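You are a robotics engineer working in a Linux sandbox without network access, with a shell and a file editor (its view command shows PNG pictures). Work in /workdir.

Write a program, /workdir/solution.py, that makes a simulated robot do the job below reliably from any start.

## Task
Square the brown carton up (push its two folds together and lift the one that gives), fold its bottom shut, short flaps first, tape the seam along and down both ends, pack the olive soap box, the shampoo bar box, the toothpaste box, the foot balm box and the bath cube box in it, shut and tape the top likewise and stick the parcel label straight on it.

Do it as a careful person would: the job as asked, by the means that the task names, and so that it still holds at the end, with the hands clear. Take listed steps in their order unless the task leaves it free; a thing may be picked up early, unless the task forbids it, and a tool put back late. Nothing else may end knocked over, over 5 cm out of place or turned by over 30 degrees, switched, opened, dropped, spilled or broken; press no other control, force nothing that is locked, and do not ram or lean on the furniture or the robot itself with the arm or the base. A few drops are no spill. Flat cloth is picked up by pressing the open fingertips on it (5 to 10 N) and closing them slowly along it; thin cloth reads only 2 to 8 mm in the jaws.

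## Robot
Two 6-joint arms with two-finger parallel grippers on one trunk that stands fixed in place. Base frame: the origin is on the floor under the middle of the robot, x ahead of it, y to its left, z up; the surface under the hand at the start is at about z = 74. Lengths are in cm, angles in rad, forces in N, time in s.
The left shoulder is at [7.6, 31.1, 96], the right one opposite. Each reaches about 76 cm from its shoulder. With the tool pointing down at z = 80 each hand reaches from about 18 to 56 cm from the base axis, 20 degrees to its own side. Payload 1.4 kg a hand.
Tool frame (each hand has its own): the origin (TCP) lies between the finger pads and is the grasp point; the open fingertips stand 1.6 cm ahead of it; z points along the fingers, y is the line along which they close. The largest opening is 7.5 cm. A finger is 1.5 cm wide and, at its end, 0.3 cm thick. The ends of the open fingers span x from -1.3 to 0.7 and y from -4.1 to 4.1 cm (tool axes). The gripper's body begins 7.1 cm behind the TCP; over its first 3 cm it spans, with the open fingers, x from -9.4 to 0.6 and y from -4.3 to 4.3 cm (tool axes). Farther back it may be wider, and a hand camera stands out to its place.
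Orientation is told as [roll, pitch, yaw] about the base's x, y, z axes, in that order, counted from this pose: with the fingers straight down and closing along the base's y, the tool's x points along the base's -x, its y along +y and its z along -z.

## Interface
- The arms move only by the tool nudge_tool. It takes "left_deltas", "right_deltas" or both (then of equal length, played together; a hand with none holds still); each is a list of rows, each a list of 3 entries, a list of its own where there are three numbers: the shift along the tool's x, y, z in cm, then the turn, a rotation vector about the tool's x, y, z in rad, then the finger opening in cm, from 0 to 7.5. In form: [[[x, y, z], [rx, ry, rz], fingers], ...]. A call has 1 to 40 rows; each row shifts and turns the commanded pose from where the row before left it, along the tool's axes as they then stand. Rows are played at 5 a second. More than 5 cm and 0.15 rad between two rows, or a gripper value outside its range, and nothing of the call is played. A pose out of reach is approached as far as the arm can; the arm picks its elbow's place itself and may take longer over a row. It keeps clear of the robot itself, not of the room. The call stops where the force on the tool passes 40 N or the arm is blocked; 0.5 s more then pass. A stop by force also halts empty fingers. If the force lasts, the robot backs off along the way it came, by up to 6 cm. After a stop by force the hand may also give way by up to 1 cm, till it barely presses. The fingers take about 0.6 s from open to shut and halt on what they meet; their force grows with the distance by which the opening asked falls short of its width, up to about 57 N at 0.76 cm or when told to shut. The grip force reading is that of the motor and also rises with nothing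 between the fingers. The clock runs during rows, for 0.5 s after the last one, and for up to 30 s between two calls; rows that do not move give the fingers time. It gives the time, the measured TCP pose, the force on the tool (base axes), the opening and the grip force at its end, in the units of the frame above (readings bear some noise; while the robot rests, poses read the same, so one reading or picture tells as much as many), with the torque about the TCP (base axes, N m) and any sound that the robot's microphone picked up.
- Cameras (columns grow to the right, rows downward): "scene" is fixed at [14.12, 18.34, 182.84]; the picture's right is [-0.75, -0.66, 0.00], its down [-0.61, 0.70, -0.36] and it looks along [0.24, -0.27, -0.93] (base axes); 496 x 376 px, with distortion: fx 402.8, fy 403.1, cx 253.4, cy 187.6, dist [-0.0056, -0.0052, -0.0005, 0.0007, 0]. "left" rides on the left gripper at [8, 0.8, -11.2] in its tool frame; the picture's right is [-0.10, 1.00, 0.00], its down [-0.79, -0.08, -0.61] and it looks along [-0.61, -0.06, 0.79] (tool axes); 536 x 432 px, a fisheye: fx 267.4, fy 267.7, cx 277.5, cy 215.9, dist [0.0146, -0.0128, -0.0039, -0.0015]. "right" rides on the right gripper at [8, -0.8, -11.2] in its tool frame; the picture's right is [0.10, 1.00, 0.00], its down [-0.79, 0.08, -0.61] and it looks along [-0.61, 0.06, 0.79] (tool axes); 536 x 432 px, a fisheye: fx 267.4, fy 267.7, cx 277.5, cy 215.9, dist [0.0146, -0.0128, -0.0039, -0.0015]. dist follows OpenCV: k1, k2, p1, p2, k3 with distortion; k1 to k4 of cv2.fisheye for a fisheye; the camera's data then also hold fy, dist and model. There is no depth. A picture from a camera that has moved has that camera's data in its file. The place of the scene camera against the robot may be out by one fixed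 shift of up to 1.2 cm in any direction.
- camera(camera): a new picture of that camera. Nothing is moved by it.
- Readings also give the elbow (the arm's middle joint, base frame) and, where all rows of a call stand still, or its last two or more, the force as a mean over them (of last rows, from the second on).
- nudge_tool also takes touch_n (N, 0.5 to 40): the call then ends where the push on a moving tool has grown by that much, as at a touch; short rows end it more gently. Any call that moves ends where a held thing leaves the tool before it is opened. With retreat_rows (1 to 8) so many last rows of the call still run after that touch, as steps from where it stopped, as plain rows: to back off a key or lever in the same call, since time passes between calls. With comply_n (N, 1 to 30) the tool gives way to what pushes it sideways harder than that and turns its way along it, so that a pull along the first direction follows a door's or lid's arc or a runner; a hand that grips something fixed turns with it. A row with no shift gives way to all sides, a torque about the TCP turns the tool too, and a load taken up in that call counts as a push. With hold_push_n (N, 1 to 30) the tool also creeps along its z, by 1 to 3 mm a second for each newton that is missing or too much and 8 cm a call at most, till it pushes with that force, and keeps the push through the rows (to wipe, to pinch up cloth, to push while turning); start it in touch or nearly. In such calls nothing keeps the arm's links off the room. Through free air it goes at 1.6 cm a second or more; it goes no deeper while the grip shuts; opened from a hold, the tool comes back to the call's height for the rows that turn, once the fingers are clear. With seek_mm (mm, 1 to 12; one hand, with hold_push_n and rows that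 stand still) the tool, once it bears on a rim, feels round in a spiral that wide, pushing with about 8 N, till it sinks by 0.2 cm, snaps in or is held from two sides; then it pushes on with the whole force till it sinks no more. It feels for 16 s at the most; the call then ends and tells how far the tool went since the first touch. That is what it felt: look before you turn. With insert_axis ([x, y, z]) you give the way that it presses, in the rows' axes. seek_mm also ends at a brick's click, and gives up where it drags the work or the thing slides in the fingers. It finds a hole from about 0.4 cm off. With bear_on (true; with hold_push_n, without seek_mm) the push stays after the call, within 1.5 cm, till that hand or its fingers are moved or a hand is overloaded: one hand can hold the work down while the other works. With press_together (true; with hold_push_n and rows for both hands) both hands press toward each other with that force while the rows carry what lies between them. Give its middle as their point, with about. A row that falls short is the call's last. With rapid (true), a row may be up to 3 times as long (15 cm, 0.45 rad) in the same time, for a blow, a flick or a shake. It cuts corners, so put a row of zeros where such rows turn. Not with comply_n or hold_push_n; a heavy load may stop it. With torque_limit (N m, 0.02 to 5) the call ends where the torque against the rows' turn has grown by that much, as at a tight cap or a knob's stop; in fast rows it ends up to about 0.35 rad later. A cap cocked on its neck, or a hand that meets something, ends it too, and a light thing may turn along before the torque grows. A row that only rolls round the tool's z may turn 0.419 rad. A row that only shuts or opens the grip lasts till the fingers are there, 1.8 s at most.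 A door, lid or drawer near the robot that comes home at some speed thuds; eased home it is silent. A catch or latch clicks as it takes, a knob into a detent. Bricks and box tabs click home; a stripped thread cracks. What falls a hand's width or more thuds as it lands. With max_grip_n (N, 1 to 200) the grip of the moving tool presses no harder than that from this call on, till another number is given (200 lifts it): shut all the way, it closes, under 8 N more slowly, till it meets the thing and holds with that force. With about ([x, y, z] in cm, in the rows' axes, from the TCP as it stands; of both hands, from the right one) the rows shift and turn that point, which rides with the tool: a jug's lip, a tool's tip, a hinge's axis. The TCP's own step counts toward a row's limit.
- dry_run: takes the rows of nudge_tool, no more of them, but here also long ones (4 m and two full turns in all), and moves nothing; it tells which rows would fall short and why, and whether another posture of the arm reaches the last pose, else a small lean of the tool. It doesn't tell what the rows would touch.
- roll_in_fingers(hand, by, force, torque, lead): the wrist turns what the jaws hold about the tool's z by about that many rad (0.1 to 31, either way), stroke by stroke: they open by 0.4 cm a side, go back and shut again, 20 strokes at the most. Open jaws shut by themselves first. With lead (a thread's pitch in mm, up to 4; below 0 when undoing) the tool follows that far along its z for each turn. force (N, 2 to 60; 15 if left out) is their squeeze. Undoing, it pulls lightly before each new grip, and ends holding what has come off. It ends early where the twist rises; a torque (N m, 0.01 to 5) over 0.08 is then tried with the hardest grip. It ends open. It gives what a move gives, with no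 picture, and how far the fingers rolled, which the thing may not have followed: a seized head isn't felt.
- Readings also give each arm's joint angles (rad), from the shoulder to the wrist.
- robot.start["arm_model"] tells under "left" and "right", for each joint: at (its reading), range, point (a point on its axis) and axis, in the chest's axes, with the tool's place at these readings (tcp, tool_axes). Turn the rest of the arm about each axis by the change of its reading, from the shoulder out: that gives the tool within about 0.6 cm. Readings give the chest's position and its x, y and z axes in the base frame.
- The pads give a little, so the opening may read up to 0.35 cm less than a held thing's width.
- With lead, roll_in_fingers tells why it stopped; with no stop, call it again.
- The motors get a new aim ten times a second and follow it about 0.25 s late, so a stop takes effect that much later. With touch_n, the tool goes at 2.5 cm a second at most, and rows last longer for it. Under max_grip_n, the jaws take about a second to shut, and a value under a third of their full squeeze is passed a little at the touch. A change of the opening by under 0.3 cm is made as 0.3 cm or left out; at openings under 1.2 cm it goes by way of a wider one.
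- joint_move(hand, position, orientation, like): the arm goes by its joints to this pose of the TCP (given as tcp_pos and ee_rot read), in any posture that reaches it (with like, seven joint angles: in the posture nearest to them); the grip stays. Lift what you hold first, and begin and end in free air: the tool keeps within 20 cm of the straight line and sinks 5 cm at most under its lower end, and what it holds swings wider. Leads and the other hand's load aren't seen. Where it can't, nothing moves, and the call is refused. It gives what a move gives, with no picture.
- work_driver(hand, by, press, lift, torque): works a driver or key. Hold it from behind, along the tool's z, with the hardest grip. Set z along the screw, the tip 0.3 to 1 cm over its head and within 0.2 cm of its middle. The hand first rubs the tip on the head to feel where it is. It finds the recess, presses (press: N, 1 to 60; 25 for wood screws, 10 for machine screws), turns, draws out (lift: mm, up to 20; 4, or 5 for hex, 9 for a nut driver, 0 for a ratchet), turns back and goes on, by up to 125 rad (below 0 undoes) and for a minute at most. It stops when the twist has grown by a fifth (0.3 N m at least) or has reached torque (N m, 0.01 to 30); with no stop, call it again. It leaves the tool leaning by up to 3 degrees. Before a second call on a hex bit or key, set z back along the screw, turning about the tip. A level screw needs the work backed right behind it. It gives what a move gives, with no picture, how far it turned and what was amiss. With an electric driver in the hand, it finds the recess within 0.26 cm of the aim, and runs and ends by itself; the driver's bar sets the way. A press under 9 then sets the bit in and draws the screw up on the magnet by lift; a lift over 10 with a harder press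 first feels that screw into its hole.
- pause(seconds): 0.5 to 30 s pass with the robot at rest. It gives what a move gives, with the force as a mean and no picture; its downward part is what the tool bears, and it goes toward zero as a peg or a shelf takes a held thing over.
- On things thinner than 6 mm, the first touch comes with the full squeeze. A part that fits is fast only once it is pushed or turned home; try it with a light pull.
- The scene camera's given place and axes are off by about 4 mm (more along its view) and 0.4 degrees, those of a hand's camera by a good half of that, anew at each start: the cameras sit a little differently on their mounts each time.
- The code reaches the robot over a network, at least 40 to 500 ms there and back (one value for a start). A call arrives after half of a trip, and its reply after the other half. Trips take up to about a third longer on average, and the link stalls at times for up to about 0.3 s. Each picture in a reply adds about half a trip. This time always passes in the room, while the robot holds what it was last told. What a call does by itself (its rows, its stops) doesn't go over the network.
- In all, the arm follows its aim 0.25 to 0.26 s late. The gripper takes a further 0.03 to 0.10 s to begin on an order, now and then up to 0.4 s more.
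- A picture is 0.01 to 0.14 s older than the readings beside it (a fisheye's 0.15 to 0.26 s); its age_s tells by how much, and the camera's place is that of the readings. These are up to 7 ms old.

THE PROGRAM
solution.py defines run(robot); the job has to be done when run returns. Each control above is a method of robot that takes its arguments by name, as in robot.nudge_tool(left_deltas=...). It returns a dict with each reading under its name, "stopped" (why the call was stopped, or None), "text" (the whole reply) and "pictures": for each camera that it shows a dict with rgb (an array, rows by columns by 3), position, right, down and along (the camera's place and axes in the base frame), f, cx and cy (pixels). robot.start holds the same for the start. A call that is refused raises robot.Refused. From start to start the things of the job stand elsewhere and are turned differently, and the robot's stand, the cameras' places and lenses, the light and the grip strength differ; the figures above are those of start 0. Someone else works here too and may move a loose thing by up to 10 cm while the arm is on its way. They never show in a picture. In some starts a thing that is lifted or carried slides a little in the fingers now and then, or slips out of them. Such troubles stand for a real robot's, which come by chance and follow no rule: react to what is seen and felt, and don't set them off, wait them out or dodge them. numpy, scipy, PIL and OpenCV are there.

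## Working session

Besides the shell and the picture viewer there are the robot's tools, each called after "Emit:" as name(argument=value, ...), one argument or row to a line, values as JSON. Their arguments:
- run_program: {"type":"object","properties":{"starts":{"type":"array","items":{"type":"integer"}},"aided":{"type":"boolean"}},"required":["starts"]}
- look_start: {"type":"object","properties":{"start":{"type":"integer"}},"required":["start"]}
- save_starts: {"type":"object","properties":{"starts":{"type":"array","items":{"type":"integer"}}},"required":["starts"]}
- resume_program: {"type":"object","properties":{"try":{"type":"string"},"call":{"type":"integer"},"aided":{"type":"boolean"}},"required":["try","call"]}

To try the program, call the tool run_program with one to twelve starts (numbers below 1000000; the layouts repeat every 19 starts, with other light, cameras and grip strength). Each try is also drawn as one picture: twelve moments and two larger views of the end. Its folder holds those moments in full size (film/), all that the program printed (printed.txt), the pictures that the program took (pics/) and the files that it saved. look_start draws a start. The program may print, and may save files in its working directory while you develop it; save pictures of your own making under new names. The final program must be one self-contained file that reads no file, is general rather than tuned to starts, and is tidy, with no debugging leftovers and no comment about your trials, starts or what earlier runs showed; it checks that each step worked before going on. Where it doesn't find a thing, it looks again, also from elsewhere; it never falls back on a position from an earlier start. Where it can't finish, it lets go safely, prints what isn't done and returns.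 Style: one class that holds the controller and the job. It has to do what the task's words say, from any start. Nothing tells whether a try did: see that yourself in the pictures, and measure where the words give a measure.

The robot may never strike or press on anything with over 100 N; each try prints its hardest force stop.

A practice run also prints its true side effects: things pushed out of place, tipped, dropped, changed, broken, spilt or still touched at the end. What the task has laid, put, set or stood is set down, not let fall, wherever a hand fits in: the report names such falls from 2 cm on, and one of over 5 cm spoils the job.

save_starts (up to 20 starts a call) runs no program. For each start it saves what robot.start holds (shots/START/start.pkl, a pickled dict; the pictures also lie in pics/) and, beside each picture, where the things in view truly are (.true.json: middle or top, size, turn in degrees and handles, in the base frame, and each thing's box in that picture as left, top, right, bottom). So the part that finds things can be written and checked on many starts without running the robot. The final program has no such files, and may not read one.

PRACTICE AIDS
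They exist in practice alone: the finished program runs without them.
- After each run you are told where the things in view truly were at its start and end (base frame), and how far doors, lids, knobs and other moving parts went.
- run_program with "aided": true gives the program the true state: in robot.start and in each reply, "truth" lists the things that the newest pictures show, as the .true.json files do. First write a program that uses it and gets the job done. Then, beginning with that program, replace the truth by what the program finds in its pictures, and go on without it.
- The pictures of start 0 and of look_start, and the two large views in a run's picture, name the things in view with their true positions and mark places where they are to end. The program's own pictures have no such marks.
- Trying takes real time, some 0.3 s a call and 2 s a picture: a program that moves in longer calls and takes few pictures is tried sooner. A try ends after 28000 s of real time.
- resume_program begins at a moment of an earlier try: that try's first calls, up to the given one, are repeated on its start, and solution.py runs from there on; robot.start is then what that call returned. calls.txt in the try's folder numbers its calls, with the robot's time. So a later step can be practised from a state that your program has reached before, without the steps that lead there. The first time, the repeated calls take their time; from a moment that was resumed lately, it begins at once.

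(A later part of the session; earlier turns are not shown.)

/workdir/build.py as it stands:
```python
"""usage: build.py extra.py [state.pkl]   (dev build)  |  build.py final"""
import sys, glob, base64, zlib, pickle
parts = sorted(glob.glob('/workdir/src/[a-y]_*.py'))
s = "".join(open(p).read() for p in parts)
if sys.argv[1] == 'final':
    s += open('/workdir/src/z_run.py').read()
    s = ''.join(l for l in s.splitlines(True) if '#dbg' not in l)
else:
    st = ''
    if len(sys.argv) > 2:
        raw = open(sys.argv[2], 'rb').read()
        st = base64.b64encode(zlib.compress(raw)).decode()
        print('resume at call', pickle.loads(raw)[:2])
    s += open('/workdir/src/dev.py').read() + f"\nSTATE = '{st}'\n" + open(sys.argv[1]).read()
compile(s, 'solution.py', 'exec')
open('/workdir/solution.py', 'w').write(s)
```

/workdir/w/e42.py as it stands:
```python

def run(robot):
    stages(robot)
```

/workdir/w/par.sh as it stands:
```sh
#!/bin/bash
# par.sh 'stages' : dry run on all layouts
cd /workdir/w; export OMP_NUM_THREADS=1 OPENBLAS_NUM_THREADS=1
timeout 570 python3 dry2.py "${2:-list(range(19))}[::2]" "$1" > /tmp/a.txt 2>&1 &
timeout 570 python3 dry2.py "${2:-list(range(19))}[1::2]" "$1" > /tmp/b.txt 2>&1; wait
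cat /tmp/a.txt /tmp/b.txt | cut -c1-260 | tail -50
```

```bash
cd /workdir; w/par.sh all
```

```text
0 ok gun(50 -56 -4)(50 -56 26) l:foot l:sham slide(44 -11 -98) [r 0.0 robot in move] gun(50 -56 26)(50 -56 26) seelr l:sham l:foot l:oliv l:bath l:toot gun(50 -56 26)(50 -56 26) seelr gun(50 -56 26)(50 -56 -4) t=1092 calls=376 cpu=46
2 ok gun(47 -39 10)(47 -51 25) l:foot slide(44 -11 -98) [r 0.0 robot in move] gun(47 -51 25)(47 -51 25) seelr l:sham l:foot l:oliv l:bath l:toot gun(47 -51 25)(47 -51 25) seelr gun(47 -51 25)(47 -39 10) [r 0.3 feeder in move] t=1074 calls=368 cpu=45
4 ok gun(49 -54 16)(49 -54 26) l:oliv l:toot l:bath slide(42 -11 -102) [r 0.0 robot in move] gun(49 -54 26)(49 -54 26) seelr l:sham l:foot l:oliv l:bath l:toot gun(49 -54 26)(49 -54 26) seelr t=1073 calls=372 cpu=49
   (no truth for gun )
6 ok gun(46 -47 10)(43 -50 20) l:oliv l:sham l:toot r:foot [r -1.6 foot balm box in move] l:foot slide(44 -11 -98) [r 0.0 robot in move] gun(43 -50 20)(43 -50 20) seelr l:sham l:foot l:oliv l:bath l:toot gun(43 -50 20)(43 -50 20) seelr gun(43 -50 20)(46 -47 10
   (no truth for gun )
8 ok gun(37 -47 10)(37 -47 15) l:sham l:oliv l:foot slide(44 -11 -98) [r 0.0 robot in move] gun(37 -47 15)(37 -47 15) seelr l:sham l:foot l:oliv l:bath l:toot l:toot gun(37 -47 15)(37 -47 15) seelr [r 0.2 feeder in move] t=1104 calls=382 cpu=58
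   (no truth for gun )
10 ok gun(52 -47 10)(49 -50 30) l:sham l:foot pdrawoliv(2 18 0) pdrawoliv(-14 -1 0) l:oliv slide(44 -11 -98) [r 0.0 robot in move] gun(49 -50 30)(49 -50 30) seelr l:sham l:foot l:oliv l:bath l:toot gun(49 -50 30)(49 -50 30) seelr gun(49 -50 30)(52 -47 10) t=11
12 ok gun(36 -44 12)(36 -47 17) l:oliv l:bath l:foot slide(42 -9 -102) [r 0.0 robot in move] gun(36 -47 17)(36 -47 17) seelr l:sham l:foot l:oliv l:bath l:toot gun(36 -47 17)(36 -47 17) seelr gun(36 -47 17)(36 -44 12) t=1107 calls=386 cpu=54
   (no truth for gun )
14 ok l:sham l:bath l:oliv r:foot [r -1.8 foot balm box in move] l:foot slide(42 -11 -98) [r 0.0 robot in move] gun(35 -47 10)(35 -47 10) seelr l:sham l:foot l:oliv l:bath l:toot l:toot gun(35 -47 10)(35 -47 10) seelr t=1125 calls=389 cpu=61
   (no truth for gun )
16 ok gun(52 -47 10)(52 -50 30) pdrawoliv(-10 -3 0) l:oliv pdrawtoot(-9 16 0) pdrawtoot(-6 -1 0) l:toot slide(44 -11 -98) [r 0.0 robot in move] gun(52 -50 30)(52 -50 30) seelr l:sham l:foot l:oliv l:bath l:toot gun(52 -50 30)(52 -50 30) seelr gun(52 -50 30)(52
   (no truth for gun )
18 ok [r -1.3 feeder in move] gun(33 -47 10)(33 -56 10) l:toot l:oliv l:bath l:sham l:foot slide(41 -11 -101) [r 0.0 robot in move] gun(33 -56 10)(33 -56 10) seelr l:sham l:foot l:oliv l:bath l:toot gun(33 -56 10)(33 -56 10) seelr gun(33 -56 10)(33 -47 10) [r 
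1 ok gun(36 -44 22)(36 -50 22) l:sham l:toot l:oliv l:foot slide(42 -11 -102) [l 0.4 robot in move] [r 0.0 robot in move] gun(36 -50 22)(36 -50 22) seelr l:sham l:foot l:oliv l:bath l:toot gun(36 -50 22)(36 -50 22) seelr gun(36 -50 22)(36 -44 22) t=1123 calls=
3 ok l:bath l:toot slide(42 -9 -102) [l 0.3 robot in move] [r 0.0 robot in move] gun(36 -48 22)(36 -48 22) seelr l:sham l:foot l:oliv l:bath l:toot gun(36 -48 22)(36 -48 22) seelr [r 0.3 feeder in move] t=1046 calls=355 cpu=48
5 ok gun(48 -47 16)(48 -50 26) l:oliv l:toot l:foot slide(44 -11 -98) [r 0.0 robot in move] gun(48 -50 26)(48 -50 26) seelr l:sham l:foot l:oliv l:bath l:toot gun(48 -50 26)(48 -50 26) seelr gun(48 -50 26)(48 -47 16) [r 0.2 feeder in move] t=1101 calls=384 cpu
   (no truth for gun )
7 ok gun(37 -47 10)(37 -47 20) l:oliv l:toot l:foot slide(41 -9 -109) [r 0.0 robot in move] gun(37 -47 20)(37 -47 20) seelr l:sham l:foot l:oliv l:bath l:toot gun(37 -47 20)(37 -47 20) seelr t=1106 calls=376 cpu=57
9 ok gun(47 -49 12)(47 -49 27) l:sham pdrawoliv(-8 6 0) l:oliv slide(44 -11 -98) [r 0.0 robot in move] gun(47 -49 27)(47 -49 27) seelr l:sham l:foot l:oliv l:bath l:toot gun(47 -49 27)(47 -49 27) seelr gun(47 -49 27)(47 -49 12) t=1117 calls=384 cpu=53
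11 ok gun(43 -39 17)(40 -48 22) slide(44 -11 -98) [r 0.0 robot in move] gun(40 -48 22)(40 -48 22) seelr l:sham l:foot l:oliv l:bath l:toot gun(40 -48 22)(40 -48 22) seelr gun(40 -48 22)(43 -39 17) [r 0.4 feeder in move] t=1074 calls=360 cpu=45
   (no truth for gun )
13 ok gun(46 -47 10)(46 -50 25) l:toot pdrawbath(-7 12 0) l:bath r:foot [r -1.7 foot balm box in move] l:foot slide(44 -11 -98) [r 0.0 robot in move] gun(46 -50 25)(46 -50 25) seelr l:sham l:foot l:oliv l:bath l:toot gun(46 -50 25)(46 -50 25) seelr gun(46 -50 
15 ok l:sham l:toot l:bath [r -0.6 foot balm box in move] pdrawfoot(-15 10 0) l:foot r:oliv [r -1.6 olive soap box in move] l:oliv slide(44 -9 -98) [r -0.6 robot in move] [r -3.1 robot in move] [r -3.1 robot in move] [r 0.0 robot in move] gun(4 -56 -54)(4 -56 
17 ok gun(48 -48 0)(48 -51 25) l:sham pdrawbath(-6 2 0) pushlbath-20 l:bath l:foot slide(44 -11 -98) [r 0.0 robot in move] gun(48 -51 25)(48 -51 25) seelr l:sham l:foot l:oliv l:bath l:toot gun(48 -51 25)(48 -51 25) seelr gun(48 -51 25)(48 -48 0) t=1149 calls=
```

```bash
cd /workdir/w; grep "^15 " /tmp/b.txt | cut -c130-900; python3 dry2.py "[15]" "make_room();open_carton()" 2>&1 | cut -c1-500; sed -n 43,62p ../src/dev.py; cat ../src/e_job.py
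```

```text
v slide(44 -9 -98) [r -0.6 robot in move] [r -3.1 robot in move] [r -3.1 robot in move] [r 0.0 robot in move] gun(4 -56 -54)(4 -56 -54) [r -1.3 robot in move] [r -3.1 robot in move] [r -3.1 robot in move] [r 0.2 robot in move] seelr l:sham l:foot l:foot l:oliv l:toot l:bath l:toot gun(4 -56 -54)(4 -56 -54) seelr slide(40 -7 12) [r 0.4 robot in move] [r 0.3 feeder in move] t=1252 calls=424 cpu=77
15 ok l:sham l:toot l:bath [r -0.6 foot balm box in move] pdrawfoot(-15 10 0) l:foot r:oliv [r -1.6 olive soap box in move] l:oliv slide(44 -9 -98) t=286 calls=94 cpu=40
    def play(self, rows, options):
        qs = {h: inverse_kinematics(AS_READ[h], *(np.array([pose[k] for _, pose in rows[h]]) for k in (0, 1)))[0] if h in rows
              else inverse_kinematics(AS_READ[h], *self.sent[h])[0] for h in SIDE}
        qa = {h: self.solved(h, [a for a, _ in rows[h]])[0] if h in rows else self.joints(h) for h in SIDE}
        apart = [self.arms_apart("left", q["left"], q["right"]).min() + 1.5 for q in (qs, qa)]
        if min(apart) < 1.5:
            print("   !! arms apart (cmd, aim)", F(apart))
        for h in rows:
            cen, rad = arm_balls(self.arms[h], qa[h], self.tool_balls(h, rows[h][0][0].gap))
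            near = [(round(min((block_distance(b, cen) - rad).min() for b in bl), 1), nm) for nm, bl in [*self.blocks.items(), ("robot", BODY)] if bl and nm in ("leaflet", "feeder", "robot") or bl and nm == "gun" and not any("gun" in f.name for f in traceback.extract_stack()) or bl and nm in BOXES and nm not in self.packed and h == "right"]
            if min(near)[0] < 0.5 and "pinch" not in str(options):
                self.warn(f"{h} {min(near)[0]} {min(near)[1]} in " + "<".join(f.name for f in traceback.extract_stack()[-3:-6:-1]))
        stopped = super().play(rows, options)
        if stopped:
            print(f"   ## STOP[{self.robot.n}]", self.last["stopped"], "in", "<".join(f.name for f in traceback.extract_stack()[-3:-6:-1]))
        return stopped

    def warn(self, text):
        print("   !! near", text)


    # ---------------------------------------------------------------- squaring and turning the carton

    @staticmethod
    def site(name):
        return np.array(SITES[name][:2]), SITES[name][2]

    def is_at(self, name, cm=2.5, degrees=7):
        place, yaw = self.site(name)
        return (np.linalg.norm(self.carton.centre[:2] - place) < cm
                and abs(wrapped(bearing(self.carton.R[:, 0]) - yaw, 180)) < degrees)

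    def note(self, tube):
        """Takes the carton to be there and in that shape."""
        self.carton = tube
        self.keep_clear_of(tube)

    def keep_clear_of(self, tube):
        parts = panels(tube)
        spread = (corners(parts) - tube.centre) @ tube.R
        low, high = spread.min(0), spread.max(0)
        self.blocks.update({"carton": [Block(tube.centre + tube.R @ (low + high) / 2, tube.R, (high - low) / 2)],
                            "walls": parts[:8], "short flaps": parts[8::2], "long flaps": parts[9::2]})

    def square_up(self):
        """Pushes the two folds together, lifts the right one and bends the walls up."""
        flat = self.carton
        u = flat.R[:, 0]
        v = np.cross(UP, u)
        fold = {hand: np.array([*(flat.centre - 19.5 * side * u)[:2], TABLE]) for hand, side in SIDE.items()}

        def prop(out, z=0.0, push=None, lean=30):
            return fingertip(fold["left"] - out * u + z * UP, leaning(u, lean, -v), 0.0, push)

        def lifter(out, z, push=None, lean=18):
            return fingertip(fold["right"] + out * u + z * UP, leaning(-u, lean, -v), 0.0, push)

        def arc(angle, press, drive=3.0, radius=16.1):
            spoke = turned(v, -angle) @ u
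            return lifter(radius * spoke @ u - 16.1, 0.3 + radius * spoke[2], drive * np.cross(spoke, v) - press * spoke)

        def bend(*steps):
            aims = [arc(*step) for step in steps]
            self.move(left=[prop(0, 0, max(-aim.push @ u, 2) * u - 1.5 * UP, np.interp(step[0], [55, 85], [30, 39]))
                            for step, aim in zip(steps, aims)], right=aims, step=1.5)

        def span():
            return np.linalg.norm(self.point("left") - self.point("right"))

        if min(self.rate("left", [prop(2.3)], ("table", *CARTON))[1], self.rate("right", [lifter(2.3, 0)], ("table", *CARTON))[1]) < 0:
            raise NoWay("there is no room for the hands at the carton's folds")
        self.approach(left=prop(2.5, 4), right=lifter(2.5, 4))
        for height, lean, force in ((0.72 - 0.1 * self.tries, 18, 24), (0.3, -12, 27), (0.85, 18, 27), (0.55, 18, 30), (0.0, -12, 30)):
            self.move(left=[prop(2.3, 0.5), prop(2.3, 0, -2 * UP)],
                      right=[lifter(2.3, 0.5, None, lean), lifter(2.3, 0, -2 * UP, lean)], step=1.5)
            self.dbg_tips("floor", fold, u)  #dbg
            z = min(self.point("right")[2] - TABLE, 0.6) + height
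            asked = z + 0.5
            for _ in range(3 if height else 0):
                self.move(right=lifter(2.3, asked, None, lean))
                error = self.point("right")[2] - TABLE - z
                if abs(error) < 0.08:
                    break
                asked -= error
            self.move(left=[prop(0, 0, -1.5 * UP), prop(0, 0, 6 * u - 1.5 * UP)],
                      right=[lifter(0, z, None, lean), lifter(0, z, -6 * u, lean)], step=0.8)
            apart = span()
            self.dbg_tips("met", fold, u)  #dbg
            if apart < 37.8:
                raise Trouble("a fingertip has missed the carton's fold")
            for hand in SIDE:
                fold[hand] += (self.point(hand) - fold[hand]) @ u * u
            self.move(left=[prop(0, 0, f * u - 1.5 * UP) for f in (12, force)],
                      right=[lifter(-0.2, z + h, -f * unit(39 * u + h * UP), lean) for f, h in ((12, 2), (force, 3.5))],
                      step=1.5, rest=2)
            self.dbg_tips("pop", fold, u)  #dbg
            bend((25, 16, 1.5), (40, 10, 2.5))
            print("   span", F([apart, span()]))  #dbg
            if span() < apart - 5:
                raise Trouble("a fingertip has slipped off the carton's fold")
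            if span() < apart - 1.2:
                break
            self.move(left=[prop(0, 0, 8 * u), prop(0, 0, 4 * u), prop(2, 1)],
                      right=[lifter(-0.3, 4, -8 * u), lifter(0, 0.6, -4 * u), lifter(2, 1.5)], step=1.5)
        else:
            raise Trouble("the carton does not open")
        bend((55, 8), (70, 8), (82, 8), (94, 8))
        self.wait(5)
        self.dbg("up")  #dbg
        bend((80, 4, 1.5), (65, 2, 0.5), (50, 0, 0), (40, 0, 0, 17.5))
        self.move(left=[prop(2, 0.5), prop(2.5, 4)], right=self.shifted("right", 4 * u + 3 * UP))
        centre = (fold["left"] + fold["right"]) / 2 + WIDE * (np.cos(np.radians(44)) - 1) * u
        self.note(on_table(flat._replace(centre=centre, shear=44.0)))

    def stand_up(self, place, yaw):
        """Takes the lying carton by the upper flap that is next to be shut, and stands it with that flap on top."""
        start, sag, ways = self.carton, 7.0, {}
        upper = 1 if start.R[2, 1] > 0 else 3
        axis = start.R[:, 2]
        hinge = np.cross(axis, UP)
        pivot = np.array([*start.centre[:2], TABLE]) + ((corners(panels(start)) - start.centre) @ axis).min() * axis

        def carried(tilt, t=0.0, lift=0.0, swing=0.0, goal=place):
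            raised = pivot + turned(hinge, tilt) @ (start.centre - pivot)
            R = turned(UP, t * swing) @ turned(hinge, tilt + (90 - tilt) * t) @ start.R
            return on_table(start._replace(centre=(1 - t) * raised + t * np.array([*goal, 0.0]), R=R), lift)

        def way(bend, swing, goal):
            stages = [(carried(share * (bend - sag)), share * sag) for share in (0, 0, 0.33, 0.67, 1)]
            stages += [(carried(bend - sag, t, lift, swing, goal), bent) for t, lift, bent in
                       ((0, 2.5, sag), *((t, 3.2, sag) for t in (0.2, 0.4, 0.6, 0.8)), (1, 2.2, sag), (1, 0, 2))]
            return [(side_of(tube, upper)[0], flap_of(tube, upper, -bent).R) for tube, bent in stages]

        def body_clears(along, sweep, bend, side):
            flap = flap_of(start, upper)
            R = flap.R @ turned(AHEAD, sweep) @ frame(-UP, [0, side, 0])
            return all(body_gap(Aim(flap.centre + flap.R @ [0, along, 1.4], turned(hinge, angle) @ R, 3.0), panels(start)[8:]) > 0.2
                       for angle in (0, bend))

        def plan(hand, grip, swing, goal):
            along, sweep, bend, side = grip
            if (bend, swing, goal) not in ways:
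                ways[bend, swing, goal] = way(bend, swing, goal)
            stages = ways[bend, swing, goal]
            gaps = [7.5, *(0.8 + 4.3 * np.sin(np.radians(share * bend)) for share in (1, 0.9, 0.55, 0.2)), *[0.0] * 7]
            aims = [Aim(crease + R @ [0, along, 5.3 + 0.1 * min(k, 4)],
                        stages[max(k, 4)][1] @ turned(AHEAD, sweep) @ frame(-UP, [0, side, 0]), gap)
                    for k, ((crease, R), gap) in enumerate(zip(stages, gaps))]
            return [aims[0]._replace(p=aims[0].p - 6 * aims[0].R[:, 2]), *aims, Aim(aims[-1].p + 4.5 * UP, aims[-1].R, 4.0)]

        swing = wrapped(yaw - bearing(start.R[:, 0]), 180)
        middle = (start.centre - side_of(start, upper)[0]) @ flap_of(start, upper).R[:, 1]
        goals = [(np.hypot(x, y) / 20, tuple(np.add(place, (x, y)))) for x, y in ((0, 0), (-3, 3), (-3, -3))
                 if not x or self.table_margin([np.add(place, (x, y))]) > 10]
        grips = [(cost, grip) for cost, grip in
                 choices(graded((-7, -3.5, 0, 3.5, 7), middle, 8), graded(range(-60, 61, 15), 0, 120),
                         graded((10, 20, 30, 40, 50), 10, 20), graded((1, -1))) if body_clears(*grip)]
        options = choices(grips, graded((swing, swing / 2, swing - np.copysign(180, swing)), swing, 100), goals)
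        hand, option = self.choose(SIDE, plan, options, "stand the carton up", ignore=CARTON)
        aims = plan(hand, *option)
        self.approach(**{hand: aims[0]})
        self.move(**{hand: aims[1]}, step=2.0)
        self.move(**{hand: aims[2]}, rest=1, max_grip_n=200)
        self.move(**{hand: aims[3:6]}, step=1.5)
        self.fingers(hand, 0.0, max_grip_n=40)
        self.dbg("gripped", hand)  #dbg
        if self.opening(hand) < 0.12:
            if start.shut and self.tries:
                self.note(start._replace(centre=start.centre + FLAP * axis, R=turned(start.R[:, 0], 180) @ start.R))
            raise Trouble("the carton's flap is not in the fingers")
        self.carrying[hand] = "carton", None
        self.move(**{hand: aims[6:-2]}, step=2.5, turn=0.09)
        self.dbg("turned", hand)  #dbg
        self.carrying[hand] = None
        self.move(**{hand: aims[-2]}, step=0.8)
        self.dbg("down", hand)  #dbg
        self.fingers(hand, 4.0)
        self.move(**{hand: aims[-1]}, step=2.0)
        self.note(carried(0, 1, 0, *option[-2:]))

    def ends(self, tube, first=0):
        """Which of two facing sides of the carton each hand is to work on."""
        leftmost = max((first, first + 2), key=lambda k: side_of(tube, k)[0][1])
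        return {"left": leftmost, "right": (leftmost + 2) % 4}

    def lead_by_flaps(self, short, *legs, alone=False):
        """Takes the standing carton through stages by two facing flaps, or by one alone, and rests between the legs."""
        start, stages = self.carton, [tube for leg in legs for tube in leg]
        sides = self.ends(stages[len(stages) // 2 - 1], 0 if short else 1)

        def grasp(grip, tube, gap, back=0.0):
            k, side, sweep, offset, bend = grip
            crease, (out, along, up) = side_of(tube, k)[0], flap_of(tube, k, -bend).R.T
            R = turned(along, 1.4 * back * (bend > 0)) @ turned(out, sweep) @ frame(-up, side * along)
            return Aim(crease + offset * along + 5.8 * up - bend * 0.1 * (gap > 0) * out + back * UP, R, gap)

        def plan(_, *grip):
            return [grasp(grip, start, 4.5, 4.8), grasp(grip, start, 4.5), *(grasp(grip, tube, 0.0) for tube in stages),
                    grasp(grip, stages[-1], 3.2), grasp(grip, stages[-1], 3.2, 4.8)]

        def grips(*ks):
            holds = choices(graded(ks), graded((1, -1)), graded(range(-70, 71, 10), 0, 60),
                            graded((0,) if short else (-7, -3.5, 0, 3.5, 7), 0, 30))
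            holds = [(cost, hold) for cost, hold in holds if body_gap(grasp((*hold, 0), start, 4.5), panels(start)) > -0.4]
            return [(cost, (*hold, bend)) for cost, (hold, bend) in choices(holds, graded(range(0, 21, 5), 0, 20))]

        what = "take the carton by its flaps"
        if alone:
            chosen = dict([self.choose(SIDE, plan, grips(*sides.values()), what, ignore=CARTON)])
        else:
            chosen = self.choose_pair(plan, {hand: grips(sides[hand]) for hand in SIDE}, what, CARTON)
        aims = {hand: iter(plan(hand, *grip)) for hand, grip in chosen.items()}

        def following(count):
            return {hand: list(itertools.islice(aims[hand], count)) for hand in aims}

        self.approach(**following(1))
        self.move(**following(1), step=2.0)
        self.move(**{hand: self.aim[hand]._replace(gap=0.0) for hand in aims}, rest=4, max_grip_n=45)
        self.dbg("gripped", *aims)  #dbg
        if min(self.opening(hand) for hand in aims) < 0.12:
            raise Trouble("the carton's flaps are not in the fingers")
        for leg in legs:
            if not self.move(**following(len(leg)), step=2.0, turn=0.08):
                raise Trouble("the carton does not follow the hands")
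            self.dbg("led", *aims)  #dbg
            if leg is not legs[-1]:
                self.wait(10)
        self.move(**following(1), rest=2)
        self.move(**following(1), step=2.0)
        self.note(stages[-1])

    def on_the_way(self, place, yaw, t, shear):
        """The standing carton, so far on its way to a place."""
        start = self.carton
        return start._replace(centre=(1 - t) * start.centre + t * np.array([*place, start.centre[2]]), shear=shear,
                              R=turned(UP, t * wrapped(yaw - bearing(start.R[:, 0]), 180)) @ start.R)

    def shear_square(self, place, yaw):
        """Bends the standing carton past square, so that it stays square, and sets it there."""
        shear = self.carton.shear
        most = 138 if shear < 90 else 65
        past = [self.on_the_way(place, yaw - 0.35 * (angle - 90), 1, angle) for angle in np.linspace(90, most, 3)]
        try:
            self.lead_by_flaps(True, [self.on_the_way(place, yaw, 0.5, (shear + 90) / 2), *past], past[1::-1])
        except NoWay:
            self.swing_round(place, yaw)

    def swing_round(self, place, yaw):
        """Takes the standing carton to a place, or halfway where the arms reach no farther; if need be with one hand."""
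        for alone, share in itertools.product((False, True), (1.0, 0.5)):
            with contextlib.suppress(NoWay):
                stages = [self.on_the_way(place, yaw, share * t, self.carton.shear) for t in (0.25, 0.5, 0.75, 1)]
                return self.lead_by_flaps(False, stages, alone=alone)
        raise NoWay("there is no way to take the carton by its flaps")

    def tip_over(self):
        """Lays the standing carton on its side: the left hand pushes, the right one stops its foot and lets it down."""
        _, d, n = self.seam()
        start = self.carton
        shift = next((far for far in range(5, 11) if self.table_margin([(start.centre + (far - 21) * n)[:2]]) > 5.5), 11)
        half, height = WIDE + CARD, 2 * HINGE[1] + FLAP + CARD / 2
        foot = np.array([*start.centre[:2], TABLE]) + (shift - half) * n

        def tipped(angle):
            turn = turned(d, -angle)
            return start._replace(centre=foot + turn @ (start.centre + shift * n - foot), R=turn @ start.R)

        def stop(hand, spin, lean, sweep):
            R = tilted(spin, lean, sweep, n)
            return [fingertip(foot + along * n + z * UP, R, 0.0)
                    for along, z in ((-shift - 3.5, 4.0), (-shift - 2, 1.6), (-0.3, 1.6), (-4, 3.0))]

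        def tip(hand, option, angle, off=0.0):
            spot = ((2 * half + 0.3 + off) * n + (height - 2.0) * UP if hand == "left" else
                    (2 * half - 4.5) * n + (height + 1.8 + off) * UP)
            return fingertip(foot + turned(d, -angle) @ spot, tilted(*option, -SIDE[hand] * n), 0.0)

        def plan(hand, *option):
            return [tip(hand, option, angle, 1.5) for angle in
                    ((0, 20, 35, 50, 50, 50) if hand == "left" else (20, 20, 35, 50, 70, 90))]

        options = choices(graded(range(0, 360, 30)), graded(range(20, 71, 10), 50, 80), graded(range(-45, 46, 15), 0, 90))
        self.blocks["walls"] = [panels(tipped(17))[k] for k in range(12)]
        stopping = stop("right", *self.choose(["right"], lambda *o: stop(*o)[2:], options, "stop the carton's foot",
                                              ignore=("carton", "short flaps", "long flaps"), need=-0.5, enough=0.5)[1])
        self.keep_clear_of(start)
        chosen = self.choose_pair(plan, options, "tip the carton", CARTON, count=20)

        def both(*angles):
            return {hand: [tip(hand, chosen[hand], angle) for angle in angles] for hand in SIDE}

        self.approach(left=tip("left", chosen["left"], 0, 3.0), right=stopping[0])
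        self.move(right=stopping[1:3], step=1.2)
        self.dbg("slid", "right")  #dbg
        self.move(left=both(0, 7, 14, 19)["left"], step=1.0)
        self.dbg("tilted", *SIDE)  #dbg
        self.note(on_table(tipped(90)))
        self.keep_clear_of(tipped(19))
        self.move(right=stopping[3], step=2.0)
        self.travel(right=tip("right", chosen["right"], 19, 2.0), ignore=("carton",))
        self.move(**both(*range(22, 51, 7)), step=1.2)
        self.dbg("over", *SIDE)  #dbg
        self.move(right=both(58, 66, 74, 82, 90)["right"], step=1.2)
        self.dbg("down", *SIDE)  #dbg
        self.keep_clear_of(self.carton)
        self.move(left=self.shifted("left", 4 * UP + 2 * n), right=self.shifted("right", 3 * UP - 1.5 * n))
```

```bash
cd /workdir; cp -r src /tmp/src_101; python3 build.py w/e42.py
```

```text
(no output)
```

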